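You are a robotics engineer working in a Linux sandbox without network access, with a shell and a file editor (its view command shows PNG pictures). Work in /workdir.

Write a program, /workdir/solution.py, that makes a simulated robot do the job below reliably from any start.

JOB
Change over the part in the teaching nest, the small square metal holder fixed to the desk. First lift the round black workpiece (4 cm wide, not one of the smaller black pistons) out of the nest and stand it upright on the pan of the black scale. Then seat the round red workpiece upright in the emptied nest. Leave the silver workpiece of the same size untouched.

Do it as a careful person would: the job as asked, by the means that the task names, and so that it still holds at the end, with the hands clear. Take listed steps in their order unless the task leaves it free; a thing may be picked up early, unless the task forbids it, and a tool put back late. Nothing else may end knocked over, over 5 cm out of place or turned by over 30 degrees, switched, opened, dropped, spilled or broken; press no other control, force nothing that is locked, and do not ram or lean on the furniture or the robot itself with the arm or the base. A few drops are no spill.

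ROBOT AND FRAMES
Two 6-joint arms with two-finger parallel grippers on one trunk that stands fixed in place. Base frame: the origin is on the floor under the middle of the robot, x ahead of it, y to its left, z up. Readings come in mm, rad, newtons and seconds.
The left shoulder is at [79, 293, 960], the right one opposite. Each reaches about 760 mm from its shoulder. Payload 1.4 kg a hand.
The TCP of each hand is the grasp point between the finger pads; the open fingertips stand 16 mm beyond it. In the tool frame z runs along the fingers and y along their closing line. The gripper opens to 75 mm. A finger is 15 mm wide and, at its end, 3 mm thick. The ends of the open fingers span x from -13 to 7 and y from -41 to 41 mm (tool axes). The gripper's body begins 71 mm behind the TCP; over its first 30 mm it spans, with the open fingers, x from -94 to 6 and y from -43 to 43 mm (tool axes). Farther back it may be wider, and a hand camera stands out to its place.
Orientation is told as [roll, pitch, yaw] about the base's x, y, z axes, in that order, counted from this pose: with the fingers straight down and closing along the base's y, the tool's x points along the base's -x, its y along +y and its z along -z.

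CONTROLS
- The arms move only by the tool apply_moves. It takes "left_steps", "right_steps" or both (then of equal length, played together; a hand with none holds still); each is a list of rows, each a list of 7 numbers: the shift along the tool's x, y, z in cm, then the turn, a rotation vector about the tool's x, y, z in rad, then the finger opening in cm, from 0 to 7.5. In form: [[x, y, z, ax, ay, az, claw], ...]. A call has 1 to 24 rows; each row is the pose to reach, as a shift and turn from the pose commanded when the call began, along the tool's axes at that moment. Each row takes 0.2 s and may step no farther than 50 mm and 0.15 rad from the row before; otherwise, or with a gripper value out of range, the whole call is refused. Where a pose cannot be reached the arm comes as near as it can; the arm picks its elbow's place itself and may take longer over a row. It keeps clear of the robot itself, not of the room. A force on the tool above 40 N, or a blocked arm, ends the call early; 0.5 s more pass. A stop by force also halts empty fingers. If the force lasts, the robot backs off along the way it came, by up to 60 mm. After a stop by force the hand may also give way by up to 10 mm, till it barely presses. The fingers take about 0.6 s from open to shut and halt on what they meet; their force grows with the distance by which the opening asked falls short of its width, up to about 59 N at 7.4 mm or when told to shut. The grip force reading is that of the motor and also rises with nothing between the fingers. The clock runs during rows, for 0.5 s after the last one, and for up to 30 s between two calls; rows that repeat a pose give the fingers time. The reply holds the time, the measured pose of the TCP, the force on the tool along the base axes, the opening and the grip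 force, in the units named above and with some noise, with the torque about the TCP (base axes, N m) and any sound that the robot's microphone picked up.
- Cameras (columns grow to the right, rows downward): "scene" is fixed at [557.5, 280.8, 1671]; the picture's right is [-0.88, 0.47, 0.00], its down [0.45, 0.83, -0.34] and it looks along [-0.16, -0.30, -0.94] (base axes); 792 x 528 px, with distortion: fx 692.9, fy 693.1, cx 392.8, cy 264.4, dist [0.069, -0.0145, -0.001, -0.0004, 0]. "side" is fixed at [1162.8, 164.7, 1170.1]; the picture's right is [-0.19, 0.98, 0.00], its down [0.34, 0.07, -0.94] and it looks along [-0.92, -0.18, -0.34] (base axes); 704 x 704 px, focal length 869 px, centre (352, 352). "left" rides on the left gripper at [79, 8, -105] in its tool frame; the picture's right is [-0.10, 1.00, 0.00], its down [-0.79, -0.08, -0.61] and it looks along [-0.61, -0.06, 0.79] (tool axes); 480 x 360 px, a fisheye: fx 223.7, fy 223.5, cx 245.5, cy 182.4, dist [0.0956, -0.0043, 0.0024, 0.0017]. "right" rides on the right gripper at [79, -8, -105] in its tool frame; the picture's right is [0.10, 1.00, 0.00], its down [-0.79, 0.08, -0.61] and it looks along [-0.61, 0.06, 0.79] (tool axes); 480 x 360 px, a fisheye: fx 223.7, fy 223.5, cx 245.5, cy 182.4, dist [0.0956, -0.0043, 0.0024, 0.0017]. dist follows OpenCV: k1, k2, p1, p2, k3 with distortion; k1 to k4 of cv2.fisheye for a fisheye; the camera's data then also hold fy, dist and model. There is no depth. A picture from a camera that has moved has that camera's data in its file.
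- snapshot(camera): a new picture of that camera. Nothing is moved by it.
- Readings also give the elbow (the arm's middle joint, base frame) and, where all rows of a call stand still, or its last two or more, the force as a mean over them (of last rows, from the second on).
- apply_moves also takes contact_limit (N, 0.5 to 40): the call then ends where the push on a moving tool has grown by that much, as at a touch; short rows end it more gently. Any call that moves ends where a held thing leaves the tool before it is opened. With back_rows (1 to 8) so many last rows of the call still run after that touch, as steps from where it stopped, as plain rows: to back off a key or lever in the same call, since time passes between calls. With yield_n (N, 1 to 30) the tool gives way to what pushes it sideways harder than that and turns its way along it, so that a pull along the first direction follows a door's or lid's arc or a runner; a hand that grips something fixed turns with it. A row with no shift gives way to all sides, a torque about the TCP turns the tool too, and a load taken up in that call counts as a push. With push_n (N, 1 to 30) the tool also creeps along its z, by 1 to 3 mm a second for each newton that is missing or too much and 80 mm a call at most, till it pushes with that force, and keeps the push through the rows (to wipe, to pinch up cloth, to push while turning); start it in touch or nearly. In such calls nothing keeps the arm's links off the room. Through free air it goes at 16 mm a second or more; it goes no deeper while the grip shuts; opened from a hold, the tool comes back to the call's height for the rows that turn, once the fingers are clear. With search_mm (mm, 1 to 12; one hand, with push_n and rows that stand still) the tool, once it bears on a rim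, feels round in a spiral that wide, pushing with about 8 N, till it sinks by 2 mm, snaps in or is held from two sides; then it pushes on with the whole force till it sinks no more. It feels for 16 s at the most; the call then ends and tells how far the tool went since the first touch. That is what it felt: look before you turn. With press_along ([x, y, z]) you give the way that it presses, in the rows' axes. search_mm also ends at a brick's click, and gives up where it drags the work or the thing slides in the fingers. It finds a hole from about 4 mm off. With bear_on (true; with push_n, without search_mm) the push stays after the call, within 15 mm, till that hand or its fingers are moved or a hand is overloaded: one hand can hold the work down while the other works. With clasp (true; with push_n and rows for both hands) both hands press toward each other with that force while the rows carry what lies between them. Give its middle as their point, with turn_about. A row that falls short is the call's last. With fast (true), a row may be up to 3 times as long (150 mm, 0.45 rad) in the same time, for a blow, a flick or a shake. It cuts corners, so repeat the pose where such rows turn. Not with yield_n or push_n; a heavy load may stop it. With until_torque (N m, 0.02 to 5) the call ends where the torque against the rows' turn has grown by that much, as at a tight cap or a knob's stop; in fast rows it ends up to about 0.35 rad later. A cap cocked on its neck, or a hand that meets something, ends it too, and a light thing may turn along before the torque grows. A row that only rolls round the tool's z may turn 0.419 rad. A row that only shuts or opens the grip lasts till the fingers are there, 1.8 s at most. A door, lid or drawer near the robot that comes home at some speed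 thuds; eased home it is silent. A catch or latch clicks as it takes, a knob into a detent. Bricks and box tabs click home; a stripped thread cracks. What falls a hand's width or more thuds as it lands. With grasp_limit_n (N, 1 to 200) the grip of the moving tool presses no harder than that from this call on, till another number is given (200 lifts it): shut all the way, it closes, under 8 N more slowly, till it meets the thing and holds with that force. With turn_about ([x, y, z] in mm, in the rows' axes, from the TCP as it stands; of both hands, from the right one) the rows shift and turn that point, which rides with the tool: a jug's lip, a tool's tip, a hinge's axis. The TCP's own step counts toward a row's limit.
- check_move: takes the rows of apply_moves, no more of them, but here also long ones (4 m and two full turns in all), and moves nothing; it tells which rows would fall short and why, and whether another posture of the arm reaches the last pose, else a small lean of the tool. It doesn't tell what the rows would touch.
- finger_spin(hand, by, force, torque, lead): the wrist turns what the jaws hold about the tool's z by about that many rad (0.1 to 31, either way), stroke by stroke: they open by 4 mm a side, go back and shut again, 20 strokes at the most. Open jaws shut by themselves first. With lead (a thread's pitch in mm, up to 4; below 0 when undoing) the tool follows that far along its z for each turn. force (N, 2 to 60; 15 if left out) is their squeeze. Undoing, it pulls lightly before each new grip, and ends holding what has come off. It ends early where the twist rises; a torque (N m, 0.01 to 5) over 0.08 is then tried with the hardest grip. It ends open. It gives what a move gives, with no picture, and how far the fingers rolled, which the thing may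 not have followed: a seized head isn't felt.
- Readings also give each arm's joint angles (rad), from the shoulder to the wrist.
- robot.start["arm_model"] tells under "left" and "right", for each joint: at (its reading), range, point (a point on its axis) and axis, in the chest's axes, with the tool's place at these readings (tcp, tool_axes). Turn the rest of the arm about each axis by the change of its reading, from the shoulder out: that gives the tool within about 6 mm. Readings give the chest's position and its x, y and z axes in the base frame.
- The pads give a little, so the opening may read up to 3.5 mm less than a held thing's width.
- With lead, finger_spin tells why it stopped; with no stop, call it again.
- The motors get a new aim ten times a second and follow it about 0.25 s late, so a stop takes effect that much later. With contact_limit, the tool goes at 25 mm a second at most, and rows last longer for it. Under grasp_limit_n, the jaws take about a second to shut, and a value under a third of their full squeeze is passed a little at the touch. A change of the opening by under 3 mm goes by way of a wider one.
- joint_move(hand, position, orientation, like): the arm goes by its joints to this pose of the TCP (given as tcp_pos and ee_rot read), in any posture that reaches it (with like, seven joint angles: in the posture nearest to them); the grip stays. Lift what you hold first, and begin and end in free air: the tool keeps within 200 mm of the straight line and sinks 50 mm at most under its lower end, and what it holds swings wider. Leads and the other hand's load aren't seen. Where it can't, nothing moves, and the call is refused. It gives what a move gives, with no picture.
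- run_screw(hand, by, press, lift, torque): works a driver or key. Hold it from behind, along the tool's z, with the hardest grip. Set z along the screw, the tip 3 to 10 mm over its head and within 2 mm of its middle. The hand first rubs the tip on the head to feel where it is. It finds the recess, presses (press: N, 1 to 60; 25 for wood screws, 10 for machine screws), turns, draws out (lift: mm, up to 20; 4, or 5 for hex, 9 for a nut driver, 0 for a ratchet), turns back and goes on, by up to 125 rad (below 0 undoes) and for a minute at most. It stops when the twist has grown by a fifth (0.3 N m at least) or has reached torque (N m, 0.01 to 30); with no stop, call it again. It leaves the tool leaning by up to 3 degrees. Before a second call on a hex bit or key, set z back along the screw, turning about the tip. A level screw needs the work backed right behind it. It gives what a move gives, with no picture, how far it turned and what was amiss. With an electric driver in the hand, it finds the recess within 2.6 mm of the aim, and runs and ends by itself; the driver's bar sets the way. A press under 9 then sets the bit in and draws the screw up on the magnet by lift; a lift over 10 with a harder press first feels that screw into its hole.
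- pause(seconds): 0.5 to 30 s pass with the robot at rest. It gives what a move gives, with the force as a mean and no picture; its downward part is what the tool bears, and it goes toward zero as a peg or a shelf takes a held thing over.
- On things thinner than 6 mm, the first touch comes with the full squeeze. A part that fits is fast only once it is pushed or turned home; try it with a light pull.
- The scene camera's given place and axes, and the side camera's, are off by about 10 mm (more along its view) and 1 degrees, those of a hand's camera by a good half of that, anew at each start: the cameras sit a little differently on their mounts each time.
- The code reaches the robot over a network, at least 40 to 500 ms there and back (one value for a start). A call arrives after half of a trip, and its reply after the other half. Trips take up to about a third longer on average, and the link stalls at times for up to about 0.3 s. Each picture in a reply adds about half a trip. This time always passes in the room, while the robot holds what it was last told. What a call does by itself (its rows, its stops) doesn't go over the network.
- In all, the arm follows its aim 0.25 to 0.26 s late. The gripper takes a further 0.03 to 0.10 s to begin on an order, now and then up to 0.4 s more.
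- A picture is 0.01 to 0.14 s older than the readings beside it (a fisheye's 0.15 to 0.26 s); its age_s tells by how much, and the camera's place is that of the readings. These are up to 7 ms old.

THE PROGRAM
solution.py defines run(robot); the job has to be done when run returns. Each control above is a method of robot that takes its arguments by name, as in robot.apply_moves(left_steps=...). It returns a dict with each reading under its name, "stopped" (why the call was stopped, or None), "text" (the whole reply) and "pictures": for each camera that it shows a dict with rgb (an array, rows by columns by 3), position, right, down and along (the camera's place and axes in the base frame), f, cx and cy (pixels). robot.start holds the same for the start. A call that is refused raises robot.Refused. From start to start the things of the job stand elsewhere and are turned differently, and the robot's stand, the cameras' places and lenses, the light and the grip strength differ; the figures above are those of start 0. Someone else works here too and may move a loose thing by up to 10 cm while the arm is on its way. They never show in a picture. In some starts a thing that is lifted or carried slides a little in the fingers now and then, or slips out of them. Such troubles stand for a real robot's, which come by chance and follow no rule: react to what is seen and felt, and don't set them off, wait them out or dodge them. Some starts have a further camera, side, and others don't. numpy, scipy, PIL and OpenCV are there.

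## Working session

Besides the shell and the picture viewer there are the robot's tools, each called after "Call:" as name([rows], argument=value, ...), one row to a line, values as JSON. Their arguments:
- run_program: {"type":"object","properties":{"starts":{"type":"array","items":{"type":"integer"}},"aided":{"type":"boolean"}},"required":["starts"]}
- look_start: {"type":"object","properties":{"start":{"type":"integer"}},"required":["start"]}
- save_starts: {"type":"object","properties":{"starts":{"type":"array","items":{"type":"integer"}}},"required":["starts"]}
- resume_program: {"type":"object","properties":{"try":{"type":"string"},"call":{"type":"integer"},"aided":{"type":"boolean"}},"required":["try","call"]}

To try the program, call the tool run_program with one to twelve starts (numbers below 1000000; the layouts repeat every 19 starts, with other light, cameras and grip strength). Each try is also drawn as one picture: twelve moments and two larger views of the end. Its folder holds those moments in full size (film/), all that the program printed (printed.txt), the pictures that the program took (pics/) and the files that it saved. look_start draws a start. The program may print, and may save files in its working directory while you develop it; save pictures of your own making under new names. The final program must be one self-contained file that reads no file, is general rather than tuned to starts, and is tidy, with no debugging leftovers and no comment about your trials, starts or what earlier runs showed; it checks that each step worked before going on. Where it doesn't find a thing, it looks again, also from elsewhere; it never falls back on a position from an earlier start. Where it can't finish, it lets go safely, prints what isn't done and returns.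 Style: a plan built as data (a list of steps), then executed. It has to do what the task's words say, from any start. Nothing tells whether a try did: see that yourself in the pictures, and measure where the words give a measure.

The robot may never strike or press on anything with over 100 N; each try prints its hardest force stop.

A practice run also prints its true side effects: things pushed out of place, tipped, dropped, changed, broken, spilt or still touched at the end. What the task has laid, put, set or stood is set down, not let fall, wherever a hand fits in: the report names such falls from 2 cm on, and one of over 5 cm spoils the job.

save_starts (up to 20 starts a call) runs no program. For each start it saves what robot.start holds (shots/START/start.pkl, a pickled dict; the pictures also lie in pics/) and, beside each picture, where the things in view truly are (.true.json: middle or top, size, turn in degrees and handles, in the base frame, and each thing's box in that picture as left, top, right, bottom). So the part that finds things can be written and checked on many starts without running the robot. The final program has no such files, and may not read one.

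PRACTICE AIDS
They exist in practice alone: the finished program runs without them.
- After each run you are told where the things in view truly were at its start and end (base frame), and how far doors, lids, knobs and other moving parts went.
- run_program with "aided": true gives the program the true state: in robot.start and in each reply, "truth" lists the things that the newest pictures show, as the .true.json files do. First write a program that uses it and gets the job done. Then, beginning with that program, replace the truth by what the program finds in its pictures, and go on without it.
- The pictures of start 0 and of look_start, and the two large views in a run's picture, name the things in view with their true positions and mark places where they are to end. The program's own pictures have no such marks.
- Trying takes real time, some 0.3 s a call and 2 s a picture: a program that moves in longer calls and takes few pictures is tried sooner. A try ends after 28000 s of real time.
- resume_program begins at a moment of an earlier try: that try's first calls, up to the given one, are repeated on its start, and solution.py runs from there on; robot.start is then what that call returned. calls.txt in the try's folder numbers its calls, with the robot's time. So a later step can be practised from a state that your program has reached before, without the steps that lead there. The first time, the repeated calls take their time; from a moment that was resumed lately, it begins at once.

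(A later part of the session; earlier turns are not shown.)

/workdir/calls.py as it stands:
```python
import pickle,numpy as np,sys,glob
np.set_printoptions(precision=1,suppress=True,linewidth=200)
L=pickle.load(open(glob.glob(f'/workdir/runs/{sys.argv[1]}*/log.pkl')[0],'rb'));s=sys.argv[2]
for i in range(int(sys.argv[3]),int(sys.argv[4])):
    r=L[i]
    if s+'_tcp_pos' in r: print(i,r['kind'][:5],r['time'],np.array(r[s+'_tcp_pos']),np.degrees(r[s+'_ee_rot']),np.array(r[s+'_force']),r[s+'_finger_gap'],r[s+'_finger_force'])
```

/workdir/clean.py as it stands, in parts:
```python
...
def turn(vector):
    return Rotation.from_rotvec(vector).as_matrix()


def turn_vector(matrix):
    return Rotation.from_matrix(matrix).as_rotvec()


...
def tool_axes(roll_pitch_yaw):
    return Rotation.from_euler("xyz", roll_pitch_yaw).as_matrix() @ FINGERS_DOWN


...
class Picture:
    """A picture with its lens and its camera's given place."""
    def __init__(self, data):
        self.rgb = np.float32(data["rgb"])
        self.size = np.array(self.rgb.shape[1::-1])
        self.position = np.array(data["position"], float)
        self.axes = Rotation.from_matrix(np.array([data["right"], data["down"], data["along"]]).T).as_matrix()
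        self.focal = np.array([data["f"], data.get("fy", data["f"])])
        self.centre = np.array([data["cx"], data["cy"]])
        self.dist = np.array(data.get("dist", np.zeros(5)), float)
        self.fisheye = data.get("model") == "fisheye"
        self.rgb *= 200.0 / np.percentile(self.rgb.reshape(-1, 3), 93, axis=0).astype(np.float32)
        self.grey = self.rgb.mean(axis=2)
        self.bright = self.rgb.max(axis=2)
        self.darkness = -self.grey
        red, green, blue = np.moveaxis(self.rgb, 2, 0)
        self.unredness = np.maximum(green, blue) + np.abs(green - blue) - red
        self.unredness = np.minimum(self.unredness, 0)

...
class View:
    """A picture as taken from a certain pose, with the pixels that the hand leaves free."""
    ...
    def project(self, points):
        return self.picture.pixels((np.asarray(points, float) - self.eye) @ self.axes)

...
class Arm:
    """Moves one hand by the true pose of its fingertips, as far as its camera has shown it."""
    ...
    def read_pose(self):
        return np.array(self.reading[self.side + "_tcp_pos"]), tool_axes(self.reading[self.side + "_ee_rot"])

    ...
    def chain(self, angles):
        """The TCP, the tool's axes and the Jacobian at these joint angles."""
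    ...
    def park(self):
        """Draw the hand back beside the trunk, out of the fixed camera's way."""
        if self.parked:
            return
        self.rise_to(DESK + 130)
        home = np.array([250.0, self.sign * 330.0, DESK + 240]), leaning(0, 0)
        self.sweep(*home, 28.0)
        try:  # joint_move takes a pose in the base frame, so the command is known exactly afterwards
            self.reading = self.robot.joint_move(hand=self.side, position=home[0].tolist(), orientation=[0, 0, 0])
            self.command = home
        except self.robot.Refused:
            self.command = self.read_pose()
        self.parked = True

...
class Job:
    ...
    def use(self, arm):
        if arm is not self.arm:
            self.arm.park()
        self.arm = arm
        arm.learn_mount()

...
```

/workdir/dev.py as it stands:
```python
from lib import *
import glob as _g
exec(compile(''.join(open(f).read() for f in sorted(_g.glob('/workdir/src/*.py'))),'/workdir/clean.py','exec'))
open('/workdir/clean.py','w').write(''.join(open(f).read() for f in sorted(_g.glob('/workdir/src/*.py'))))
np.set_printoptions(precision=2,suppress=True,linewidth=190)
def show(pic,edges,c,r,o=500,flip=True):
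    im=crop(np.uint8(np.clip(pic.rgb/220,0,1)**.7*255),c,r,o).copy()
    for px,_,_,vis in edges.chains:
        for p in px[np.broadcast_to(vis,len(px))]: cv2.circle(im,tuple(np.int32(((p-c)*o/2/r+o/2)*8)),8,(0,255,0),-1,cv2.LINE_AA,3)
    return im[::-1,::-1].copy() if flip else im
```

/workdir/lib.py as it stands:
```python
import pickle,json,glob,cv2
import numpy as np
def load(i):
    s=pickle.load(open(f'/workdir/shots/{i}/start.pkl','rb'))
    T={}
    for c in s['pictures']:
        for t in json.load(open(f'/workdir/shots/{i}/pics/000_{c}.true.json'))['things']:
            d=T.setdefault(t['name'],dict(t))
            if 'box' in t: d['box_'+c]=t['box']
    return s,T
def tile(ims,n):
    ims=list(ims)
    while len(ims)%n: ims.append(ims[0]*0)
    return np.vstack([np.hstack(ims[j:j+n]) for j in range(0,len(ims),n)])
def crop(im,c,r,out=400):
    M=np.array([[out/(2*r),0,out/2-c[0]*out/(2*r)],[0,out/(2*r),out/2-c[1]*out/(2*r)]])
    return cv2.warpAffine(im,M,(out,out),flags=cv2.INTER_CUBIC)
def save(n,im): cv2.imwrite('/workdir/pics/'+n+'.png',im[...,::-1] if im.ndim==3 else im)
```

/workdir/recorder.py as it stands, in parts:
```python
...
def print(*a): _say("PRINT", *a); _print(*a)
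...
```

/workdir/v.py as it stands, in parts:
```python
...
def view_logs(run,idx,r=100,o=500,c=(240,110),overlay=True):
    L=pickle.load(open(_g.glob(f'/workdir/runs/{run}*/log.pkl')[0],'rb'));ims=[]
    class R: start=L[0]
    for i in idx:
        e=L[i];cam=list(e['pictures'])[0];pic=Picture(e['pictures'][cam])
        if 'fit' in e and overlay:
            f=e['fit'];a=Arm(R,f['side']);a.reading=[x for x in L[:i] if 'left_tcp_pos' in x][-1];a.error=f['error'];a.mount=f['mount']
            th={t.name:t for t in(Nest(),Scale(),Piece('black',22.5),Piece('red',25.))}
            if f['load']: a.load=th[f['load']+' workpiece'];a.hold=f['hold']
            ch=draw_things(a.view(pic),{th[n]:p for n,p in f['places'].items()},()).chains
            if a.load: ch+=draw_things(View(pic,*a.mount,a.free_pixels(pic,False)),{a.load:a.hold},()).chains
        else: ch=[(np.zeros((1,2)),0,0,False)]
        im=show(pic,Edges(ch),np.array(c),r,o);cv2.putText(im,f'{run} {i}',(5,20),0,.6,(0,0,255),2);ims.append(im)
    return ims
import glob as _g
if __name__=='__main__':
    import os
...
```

```bash
cd /workdir && cut -c1-150 runs/009_start0/log.txt
```

```text
6 glide [ 400. -200.  880.] miss [-2.5 -1.8  0.9]
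11 mount right [  85.9   -8.3 -108.6] 0.5
12 glide [ 400. -300.  880.] miss [ 0.1  0.3 -3.3]
17 mount right [  85.2   -8.5 -108.3] 0.97
18 glide [517.5   3.1 891. ] miss [-1.7 -1.7  1.8]
20 measure right ['black', 'nest'] True [74. 68.] err [ 1.2 -1.9 -2.1] [2.5 1.7 0.8] tip [517.   -1.2 890.7] [24.6 38.2] [array([588.9,  39.3]), array
21 glide [562.1  25.7 849. ] miss [-0.5  0.5  5.2]
23 measure right ['black', 'nest'] True [72. 64.] err [-0.5  2.1 -3.4] [2.4 2.2 0.7] tip [559.9  30.3 853. ] [26.5 39.8] [array([588.9,  39.3]), array
24 glide [585.3  37.5 823. ] miss [1.1 1.7 7.2]
26 measure right ['black', 'nest'] True [69. 62.] err [-0.6  3.  -4.1] [2.2 2.5 0.9] tip [586.4  40.1 829.7] [26.7 40.5] [array([588.9,  39.3]), array
27 steer True 3 miss [-1.  -0.6 -0.2] lead [-0.4 -2.1 -9. ]
32 measure right ['black', 'nest'] True [79. 57.] err [-0.7  3.2 -5. ] [2.4 2.3 1.3] tip [588.7  39.3 799.9] [26.5 40.9] [array([588.9,  39.3]), array
35 glide [589.4  40.3 841. ] miss [ -5.3  -1.7 -18.3]
37 load 0.86 [ 7.8  0.2 16.3] [ 0.1 40.4] gap 38.6
38 glide [ 497.3 -128.2  845. ] miss [-2.5 -0.4 -7.7]
40 load 0.88 [ 7.4 -0.1 17.1] [ 0.  39.3] gap 38.6
40 measure right ['scale'] True [95.] err [-0.7  3.2 -7.3] [1.7 2.1 2.5] tip [ 494.4 -128.4  834.6] [21.  39.3] [array([526.1, -98.5])]
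41 glide [ 538.2 -111.9  810.4] miss [-1.7 -0.5  0.7]
43 load 0.84 [ 7.4  0.  17.2] [ 0.6 39.3] gap 38.6
43 measure right ['scale'] True [97.] err [-0.7  3.2 -5.3] [2.5 2.3 2.3] tip [ 536.6 -112.5  813.2] [20.9 39.4] [array([529.9, -98.9])]
44 steer True 2 miss [-1.3 -1.   1. ] lead [ 2.7  2.  -1. ]
47 load 0.79 [ 7.4  0.1 17.2] [ 0.3 39.9] gap 38.6
47 measure right ['scale'] True [97.] err [-0.7  3.2 -5.4] [2.5 2.4 2. ] tip [ 550.9 -107.3  798.7] [21.5 39. ] [array([ 531.3, -101.1])]
48 steer True 3 miss [-0.7  0.  -2.3] lead [ 0.3 -0.5 -3.6]
51 touch True 9 miss [ 6.4  2.1 -0.5] [-3.3 -2.8 -2.7 -2.  -0.3 -0.1 -0.1  1. ]
61 load 0.47 [ 7.4  0.1 17.2] [ 0.3 39.9] gap 38.6
61 measure right ['scale'] True [96.] err [-0.7  3.2 -6.1] [2.5 2.5 1.9] tip [ 558.5 -104.5  779.2] [21.5 42.1] [array([ 531.9, -101.5])]
PRINT down True [27.  -2.6 28. ] [ 6.3  2.  -1.3]
64 glide [ 548.  -108.1  818.5] miss [-2.7 -1.3 -9.4]
66 measure right ['scale', 'black'] True [86. 59.] err [-0.7  3.2 -5.4] [2.8 2.6 1.7] tip [ 545.3 -109.4  809.7] [21.6 38.5] [array([ 533.2, -101.6]),
PRINT left [23.9 -2.9 28.8] True
67 glide [ 545.3 -109.4  888. ] miss [ -1.4  -1.3 -10.1]
71 glide [400. 200. 880.] miss [-0.7  1.9  2.2]
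76 mount left [  76.4    6.2 -100.3] 0.95
77 glide [409.5 165.4 853. ] miss [ 0.1  1.7 -2.8]
79 measure left ['red w'] True [82.] err [ 0.   0.  -4.2] [-0.1  0.5  0.1] tip [409.4 167.2 845.9] [-20.5  38.7] [array([491.1, 120.7])]
80 glide [463.1 131.5 811. ] miss [-3.   2.3 -0.7]
82 measure left ['red w'] True [78.] err [ 0.   0.  -2.8] [ 0.   0.9 -0. ] tip [460.4 133.5 812. ] [-21.2  39.3] [array([487.3, 122. ])]
83 glide [483.5 123.5 785. ] miss [-1.5  0.7  2.6]
85 measure left ['red w'] True [72.] err [ 0.   0.  -3.3] [ 0.4  1.4 -0.4] tip [481.8 124.  787.1] [-21.4  39.3] [array([484.5, 122.6])]
86 steer True 3 miss [ 0.5 -0.3  0.9] lead [-2.1  1.  -5.7]
91 measure left ['red w'] True [50.] err [ 0.   0.  -3.4] [ 0.3  2.1 -0.3] tip [484.1 122.6 763.3] [-21.3  39.5] [array([484.2, 122.5])]
94 glide [485.4 122.7 841. ] miss [ -4.8   3.5 -10.8]
96 load 0.77 [ 8.1 -0.4 16.5] [ 0.4 40. ] gap 38.3
97 glide [535.4  66.3 846.7] miss [-1.   3.8  0.4]
99 load 0.79 [ 7.9 -0.3 16.3] [ 0.4 37.8] gap 38.3
99 measure left ['nest'] True [79.] err [ 1.5 14.1 -3.2] [-0.3  2.6 -0.5] tip [535.9  84.4 847.3] [-25.   39.6] [array([588.5,  39.5])]
100 glide [575.7  46.3 831.5] miss [-1.1  2.4  2.2]
103 load 0.78 [ 8.4  0.  15.4] [ 0.1 38.5] gap 38.3
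103 measure left ['nest'] True [73.] err [ 3.5 12.9 -3.8] [-0.8  3.  -0.4] tip [576.7  47.2 833.6] [-25.9  37.5] [array([588.5,  39.5])]
104 steer True 3 miss [ 0.4 -0.4 -0.1] lead [ 2.2 -2.3 -1.1]
108 load 0.73 [ 8.7  0.  14.8] [ 0.  38.8] gap 38.3
108 measure left ['nest'] True [74.] err [ 4.3 12.9 -4.6] [-0.7  3.2 -0.5] tip [591.1  38.4 817.1] [-26.1  37.9] [array([588.5,  39.5])]
109 steer True 0 miss [ 0.7 -0.2  2.5] lead [ 2.2 -2.2 -1.2]
109 touch True 9 miss [-16.6   6.8   5.4] [-1.5 -0.5 -0.1 -0.5  0.2 -0.3 -0.8 -8.4]
119 load 0.64 [ 8.5 -0.3 15.2] [ 1.  38.9] gap 38.3
119 measure left ['nest'] True [65.] err [ 2.9 12.3 -5.5] [-0.3  2.8 -0.5] tip [572.3  44.5 804.9] [-26.5  39. ] [array([588.5,  39.5])]
PRINT down True [-17.9   5.5  16.6] [-18.    5.3   3.8]
122 glide [571.2  45.3 841. ] miss [ -3.3   1.6 -13. ]
124 measure left ['nest', 'red w'] True [70. 79.] err [ 2.4 13.  -4.9] [-0.3  2.8 -0.5] tip [567.4  47.6 828.8] [-26.5  37.8] [array([588.5,  39.5]), 
PRINT left [-17.6   4.6  12.9] False
125 glide [567.4  47.6 888. ] miss [ -0.9   1.1 -11.9]
PRINT Done.
```

```bash
cd /workdir && python calls.py 009 left 104 122; python calls.py 009 right 48 65; R=85 python v.py 009 37 61 66 108 119 124
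```

```text
104 apply 127.1 [578.9  30.1 842.5] [ -0.3 -40.9 -26.7] [-10.7   4.2   1.1] 38.3 58.8
105 apply 128.1 [581.   28.5 839.4] [ -0.3 -40.9 -26.7] [-5.9  3.4 -0.7] 38.3 59.0
106 apply 129.1 [582.9  27.5 838.5] [ -0.3 -41.1 -26.7] [-6.5  3.8  0.1] 38.3 59.0
107 pause 130.2 [582.9  27.4 838.6] [ -0.3 -41.1 -26.7] [-5.5  2.3  0.1] 38.3 58.7
109 apply 131.5 [585.   26.1 839.3] [ -0.2 -41.7 -26.7] [ 0.3 -0.4  1. ] 38.3 58.6
110 apply 132.3 [587.7  25.5 837.8] [ -0.2 -42.9 -26.6] [ 9.6 -4.6 -0.1] 38.3 59.3
111 apply 133.2 [587.2  25.  837.3] [ -0.3 -43.9 -26.7] [ 5.9 -2.4  0.8] 38.3 59.1
112 apply 134.0 [586.8  25.4 837.2] [ -0.3 -44.6 -26.6] [ 5.3 -2.5  1.9] 38.3 59.1
113 apply 134.8 [586.1  25.3 836.7] [ -0.3 -45.4 -26.7] [ 7.2 -3.2  3. ] 38.3 59.4
114 apply 135.6 [585.2  26.  836.9] [ -0.3 -46.1 -26.6] [ 6.5 -2.6  2.1] 38.3 59.0
115 apply 136.5 [584.   26.3 836.6] [ -0.3 -46.7 -26.7] [ 9.1 -3.6  1.7] 38.3 59.0
116 apply 137.3 [583.1  26.7 835.8] [ -0.3 -47.1 -26.6] [ 4.9 -1.9  2.3] 38.3 59.1
117 apply 138.1 [565.4  34.5 827.4] [ -0.4 -41.8 -26.8] [ 4.3 -2.1 -2.7] 38.3 59.0
118 pause 139.2 [565.3  34.4 827.3] [ -0.4 -41.8 -26.8] [ 5.5 -2.8 -1.3] 38.3 58.8
120 apply 140.9 [564.4  35.4 826.8] [ -0.5 -41.5 -26.7] [ 5.  -2.3 -0.8] 46.2 0.0
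121 apply 142.1 [564.3  35.2 826.8] [ -0.5 -41.5 -26.8] [ 3.1 -1.4 -1. ] 60.1 0.0
48 apply 61.4 [ 549.9 -110.   821.4] [  0.5 -42.2  24.4] [-1.2 -0.8  1.4] 38.6 59.9
49 apply 62.5 [ 550.6 -110.2  818.9] [  0.5 -42.3  24.3] [ 1.5 -0.3  1.8] 38.6 59.4
50 apply 63.5 [ 547.7 -111.4  814.4] [  0.5 -42.   24.3] [ 0.9 -0.4  1.3] 38.6 58.7
51 apply 64.3 [ 548.4 -112.   812.3] [  0.5 -42.2  24.3] [-0.7 -0.1  2.6] 38.6 59.3
52 apply 65.1 [ 548.  -111.6  809. ] [  0.5 -42.2  24.3] [1.3 0.2 1.3] 38.6 59.1
53 apply 65.9 [ 548.3 -111.3  806.2] [  0.5 -42.2  24.3] [0.2 0.2 1. ] 38.6 59.3
54 apply 66.8 [ 548.7 -111.2  803.5] [  0.5 -42.2  24.3] [ 0.5 -0.1  1.3] 38.6 58.8
55 apply 67.6 [ 549.6 -111.1  801.5] [  0.5 -42.4  24.3] [0.6 0.1 0.6] 38.6 58.8
56 apply 68.4 [ 550.6 -110.5  801.2] [  0.5 -42.9  24.4] [0.4 0.1 2.1] 38.6 59.0
57 apply 69.2 [ 551.8 -110.1  801.1] [  0.4 -43.4  24.4] [-1.3 -0.7  3.1] 38.6 59.2
58 apply 70.0 [ 553.8 -109.4  801. ] [  0.3 -44.4  24.5] [0.6 1.1 3.9] 38.6 59.4
59 apply 70.9 [ 554.1 -109.6  802. ] [  0.3 -44.6  24.4] [2.9 0.8 0.2] 38.6 59.0
60 pause 72.0 [ 554.  -109.6  801.9] [  0.3 -44.6  24.4] [ 2.8  1.1 -0.4] 38.6 59.0
62 apply 73.5 [ 548.8 -111.5  797.3] [  0.4 -43.5  24.3] [ 2.8  1.6 -0.3] 46.4 0.2
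63 apply 74.7 [ 544.2 -113.   794.4] [  0.6 -42.1  24.3] [-1.  -0.9 -0.1] 60.5 0.0
64 apply 76.5 [ 541.8 -114.2  832.1] [  0.8 -41.2  24.1] [ 5.6  1.1 -3.9] 60.5 0.0
```

View /workdir/pics/a.png

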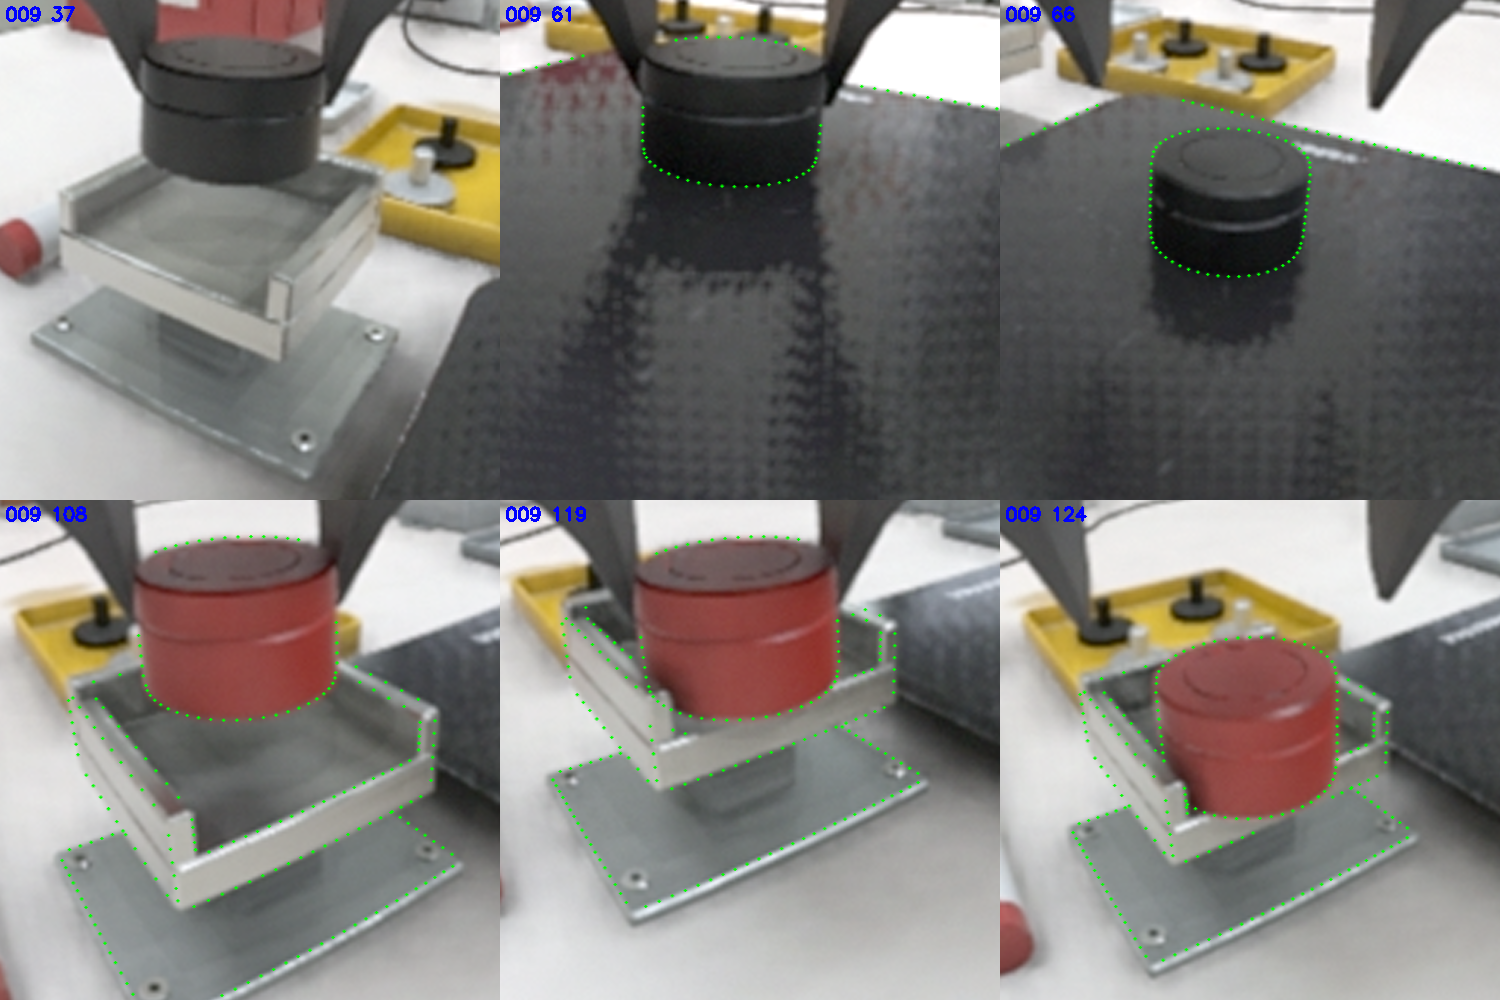

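```bash
cd /workdir && cat > leads.py <<'E'
from dev import *
import sys,glob
def leads(run,side):
    L=pickle.load(open(glob.glob(f'/workdir/runs/{run}*/log.pkl')[0],'rb'))
    class R: start=L[0]
    a=Arm(R,side);out=[]
    for i,r in enumerate(L):
        if 'left_tcp_pos' not in r: continue
        a.reading=r;k=r.get('args',{})
        if r['kind']=='joint_move' and k['hand']==side: a.command=np.array(k['position']),tool_axes(k['orientation'])
        elif side+'_steps' in k:
            w=np.array(k[side+'_steps'][-1]);p,A=a.command;a.command=p+A@w[:3]*10,A@turn(w[3:6])
        else: continue
        q=np.array(r[side+'_joint angles']);sol=[]
        for p,A in(a.read_pose(),a.command):
            x=q.copy()
            for _ in range(5):
                t,T,J=a.chain(x);J[:,2]=0;x=x+np.linalg.pinv(J)@np.r_[p-t,250*turn_vector(A@T.T)]
            sol.append(x)
        out.append((i,sol[0],sol[1]-sol[0],r[side+'_force'],a.read_pose()[1].T@r[side+'_torque']))
    return out
if __name__=='__main__':
    import matplotlib;matplotlib.use('Agg');import matplotlib.pyplot as plt
    runs=[x.split(':') for x in sys.argv[1:]];f,ax=plt.subplots(len(runs),4,figsize=(16,3.5*len(runs)),squeeze=False)
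    for (run,side),row in zip(runs,ax):
        o=leads(run,side);q=np.array([x[1] for x in o])*1e3;l=np.array([x[2] for x in o])*1e3;fz=np.array([x[3][2] for x in o])
        for j,b in zip((0,1,3,4),row): b.scatter(np.clip(np.diff(q[:,j]),-25,25),l[1:,j],c=fz[1:],s=14,cmap='jet',vmin=-4,vmax=6);b.set_title(f'{run} j{j}');b.grid()
    plt.tight_layout();plt.savefig('pics/a.png',dpi=80)
E
python leads.py 008:left 009:left 009:right 2>&1 | tail -1; python - <<'E'
from leads import *
np.set_printoptions(precision=0)
o=leads('008','left')
for a,b in zip(o,o[1:]):
    if 128<b[0]<200: print(b[0],'dq',(b[1]-a[1])[[0,1,3,4]]*1e3,'lead',b[2][[0,1,3,4,5]]*1e3,b[3][2])
E
grep -n "touch\|steer" runs/008_start17/log.txt | cut -c1-110 | sed -n 13,24p
```

```text
ModuleNotFoundError: No module named 'matplotlib'
131 dq [ -3.   2. -35.  16.] lead [  -6.   30. -100.   98.   -7.] -1.2
132 dq [-3.  1. -5.  4.] lead [ -5.  30. -72.  70.  -8.] 1.3
133 dq [ -0.  -0.  14. -20.] lead [ -5.  30. -61.  65.  -6.] 1.7
134 dq [  0.  -1.  26. -24.] lead [ -6.  29. -62.  66.  -6.] 0.7
137 dq [ -1.   8.  12. -29.] lead [ -7.  36. -60.  67. -12.] 2.0
138 dq [ -1.   5.  20. -27.] lead [ -7.  35. -59.  68. -10.] 2.3
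139 dq [ -1.   3.   7. -10.] lead [ -6.  35. -59.  68.  -9.] 3.0
140 dq [-1.  5.  2. -7.] lead [ -5.  35. -56.  66.  -9.] 2.1
141 dq [ 0.  3.  4. -9.] lead [ -5.  36. -56.  66. -10.] 1.6
142 dq [ 0.  1.  0. -1.] lead [ -4.  40. -52.  59.  -9.] 4.0
143 dq [ 0. -0.  3. -4.] lead [ -4.  44. -49.  54.  -9.] 4.9
144 dq [ 1.  1. -1. -0.] lead [ -4.  47. -43.  45. -12.] 5.5
145 dq [ 0. -0. -1.  2.] lead [ -5.  32. -49.  65. -12.] 3.4
148 dq [-49. -65.  36.   2.] lead [ -4.   6. -80.  85.  -5.] -2.8
151 dq [ -5.   2. -22.   7.] lead [ -4.  16. -77.  76.  -4.] -1.9
152 dq [-0. -1.  2. -4.] lead [ -5.  24. -77.  70.  -5.] -0.7
153 dq [ 0.  1. -3. -5.] lead [ -6.  29. -68.  64.  -6.] 0.9
154 dq [  1.  -0.  10. -21.] lead [ -7.  30. -60.  65.  -9.] 0.8
155 dq [ -3.  -1.  23. -18.] lead [ -4.  27. -56.  61.  -5.] 1.4
158 dq [  0.   7.   9. -24.] lead [ -3.  33. -51.  58.  -5.] 2.1
159 dq [  1.   8.  16. -23.] lead [ -2.  30. -49.  58.  -3.] 2.1
160 dq [  1.   3.   8. -11.] lead [ -2.  29. -51.  62.  -3.] 1.8
161 dq [ 0.  6. -2. -5.] lead [ -2.  28. -47.  58.  -3.] 2.6
162 dq [ -0.   2.   8. -13.] lead [ -2.  30. -51.  62.  -4.] 1.7
163 dq [ 0.  2. -3.  0.] lead [ -2.  34. -46.  54.  -4.] 2.5
164 dq [-1.  0.  3. -9.] lead [ -2.  38. -45.  54.  -2.] 4.2
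165 dq [ 0. -0.  2. -4.] lead [ -1.  41. -39.  47.  -4.] 5.0
166 dq [ 1. -1. -0.  1.] lead [ -2.  25. -45.  69.  -4.] 2.2
169 dq [-10. -42. -27. 108.] lead [ -4.  10. -86.  86.  -3.] -1.6
172 dq [ -4.   3. -43.  21.] lead [ -5.  25. -76.  78.  -4.] 0.7
173 dq [ -3.  -2.  16. -18.] lead [ -4.  29. -63.  67.  -3.] 0.8
174 dq [ -1.   0.  17. -21.] lead [ -2.  31. -58.  64.  -2.] -0.3
175 dq [  1.   0.  16. -18.] lead [ -2.  32. -60.  66.  -2.] 1.4
178 dq [  1.  11.   8. -22.] lead [  0.  37. -59.  66.   3.] 3.0
179 dq [  0.  11.   8. -16.] lead [  1.  32. -54.  62.   3.] 1.9
180 dq [  0.   7.   6. -13.] lead [  1.  30. -55.  66.   3.] 2.3
181 dq [ 0.  6.  1. -7.] lead [  1.  29. -52.  65.   3.] 1.6
182 dq [-1.  2.  3. -7.] lead [  1.  31. -50.  62.   4.] 3.1
183 dq [ 2. -0.  2. -6.] lead [  0.  36. -46.  58.   4.] 2.3
184 dq [-1.  0.  4. -8.] lead [  0.  38. -41.  55.   3.] 5.0
185 dq [-1. -0. -1.  1.] lead [  1.  23. -47.  75.   3.] 2.2
188 dq [-14. -33. -45. 120.] lead [ -1.  10. -87.  91.  -1.] -2.8
191 dq [ -1.   0. -27.  12.] lead [ -2.  26. -88.  91.   0.] -0.5
192 dq [-2. -0.  0. -3.] lead [ -2.  31. -74.  74.   1.] -0.4
193 dq [ -0.   0.  11. -20.] lead [ -2.  34. -66.  72.   1.] 0.6
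194 dq [  0.  -0.  18. -18.] lead [ -2.  33. -61.  68.  -1.] 2.1
195 dq [  0.  -1.  14. -13.] lead [ -2.  35. -66.  72.  -1.] 1.8
198 dq [ -0.  17.   2. -19.] lead [  0.  32. -60.  68.   4.] 1.9
199 dq [  0.   3.   7. -12.] lead [  1.  34. -59.  68.   4.] 2.4
43:131 steer True 4 miss [-0.1 -0.3  1. ] lead [ 1.4  2.  -2.2]
45:137 steer True 3 miss [0.4 0.2 0.6] lead [-0.3  2.9 -7.2]
46:140 touch True 6 miss [ 0.9 -0.2  1.6] [-2.1 -0.3 -0.2 -0.3  0.4]
51:151 steer True 5 miss [0.6 0.6 0.6] lead [ 1.5  1.4 -3. ]
53:158 steer True 3 miss [-0.1  0.2 -1. ] lead [-0.5  1.1 -5.9]
54:161 touch True 6 miss [ 1.5 -0.8 -0.1] [-2.7 -0.4 -0.2  0.1  0.3]
59:172 steer True 4 miss [0.6 0.3 1.9] lead [ 0.6  0.5 -4.8]
61:178 steer True 2 miss [0.4 0.1 1.5] lead [-0.5  0.5 -7. ]
62:180 touch True 6 miss [ 1.9 -0.5 -0.3] [-2.9 -1.1  0.2 -0.3  0.2]
67:191 steer True 5 miss [-0.4  0.3 -0.1] lead [ 1.   0.8 -5.1]
69:198 steer True 3 miss [ 0.6 -0.1  0.2] lead [-0.8  0.7 -6.8]
70:201 touch True 6 miss [ 0.8 -0.8 -0.2] [-3.2  0.5 -0.9 -0.2  0.6]
```

```bash
cd /workdir && python - <<'E'
from dev import *
L=pickle.load(open('runs/009_start0/log.pkl','rb'))
p=Picture(L[-1]['pictures']['scene']);v=View(p)
a=np.uint8(np.clip(p.rgb,0,255));b=crop(np.uint8(np.clip(p.rgb/200,0,1)**.5*255),v.project([548,-70,768]),110,528)
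save('a',np.hstack([a,b]))
E
```

```text
(no output)
```

View /workdir/pics/a.png

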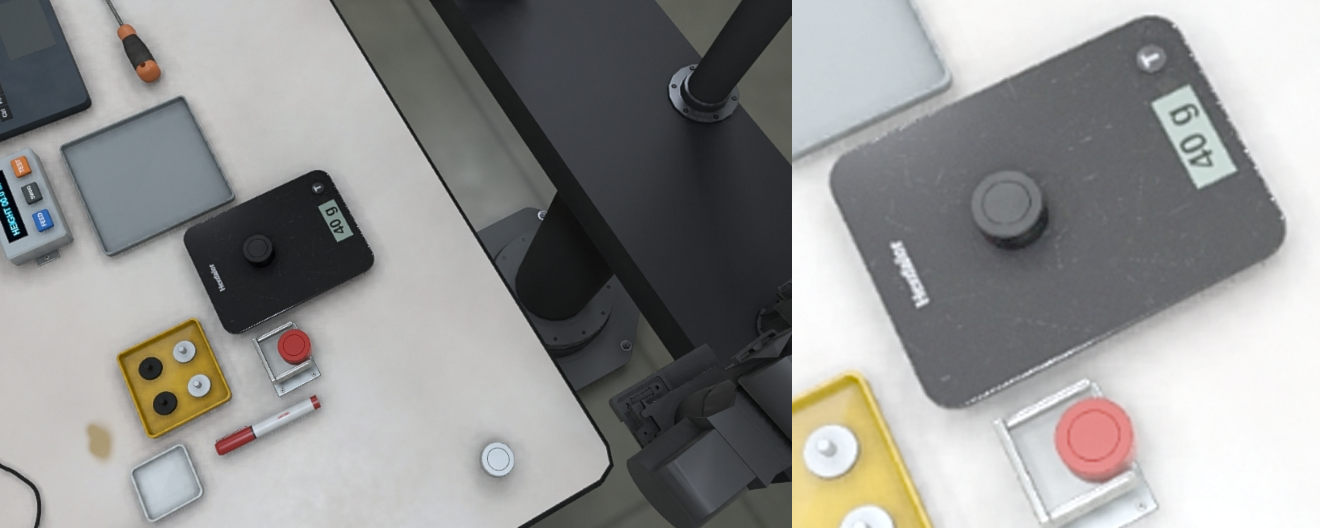

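```bash
cd /workdir && python - <<'E'
from v import *
ims=view_logs('009',[85,91],60,500,(240,135))
L=pickle.load(open('runs/009_start0/log.pkl','rb'));p=Picture(L[91]['pictures']['left'])
ims.append(np.dstack([crop(np.uint8(np.clip(-p.unredness*2.5,0,255)),(240,135),60,500)[::-1,::-1]]*3));save('a',tile(ims,3))
E
```

```text
(no output)
```

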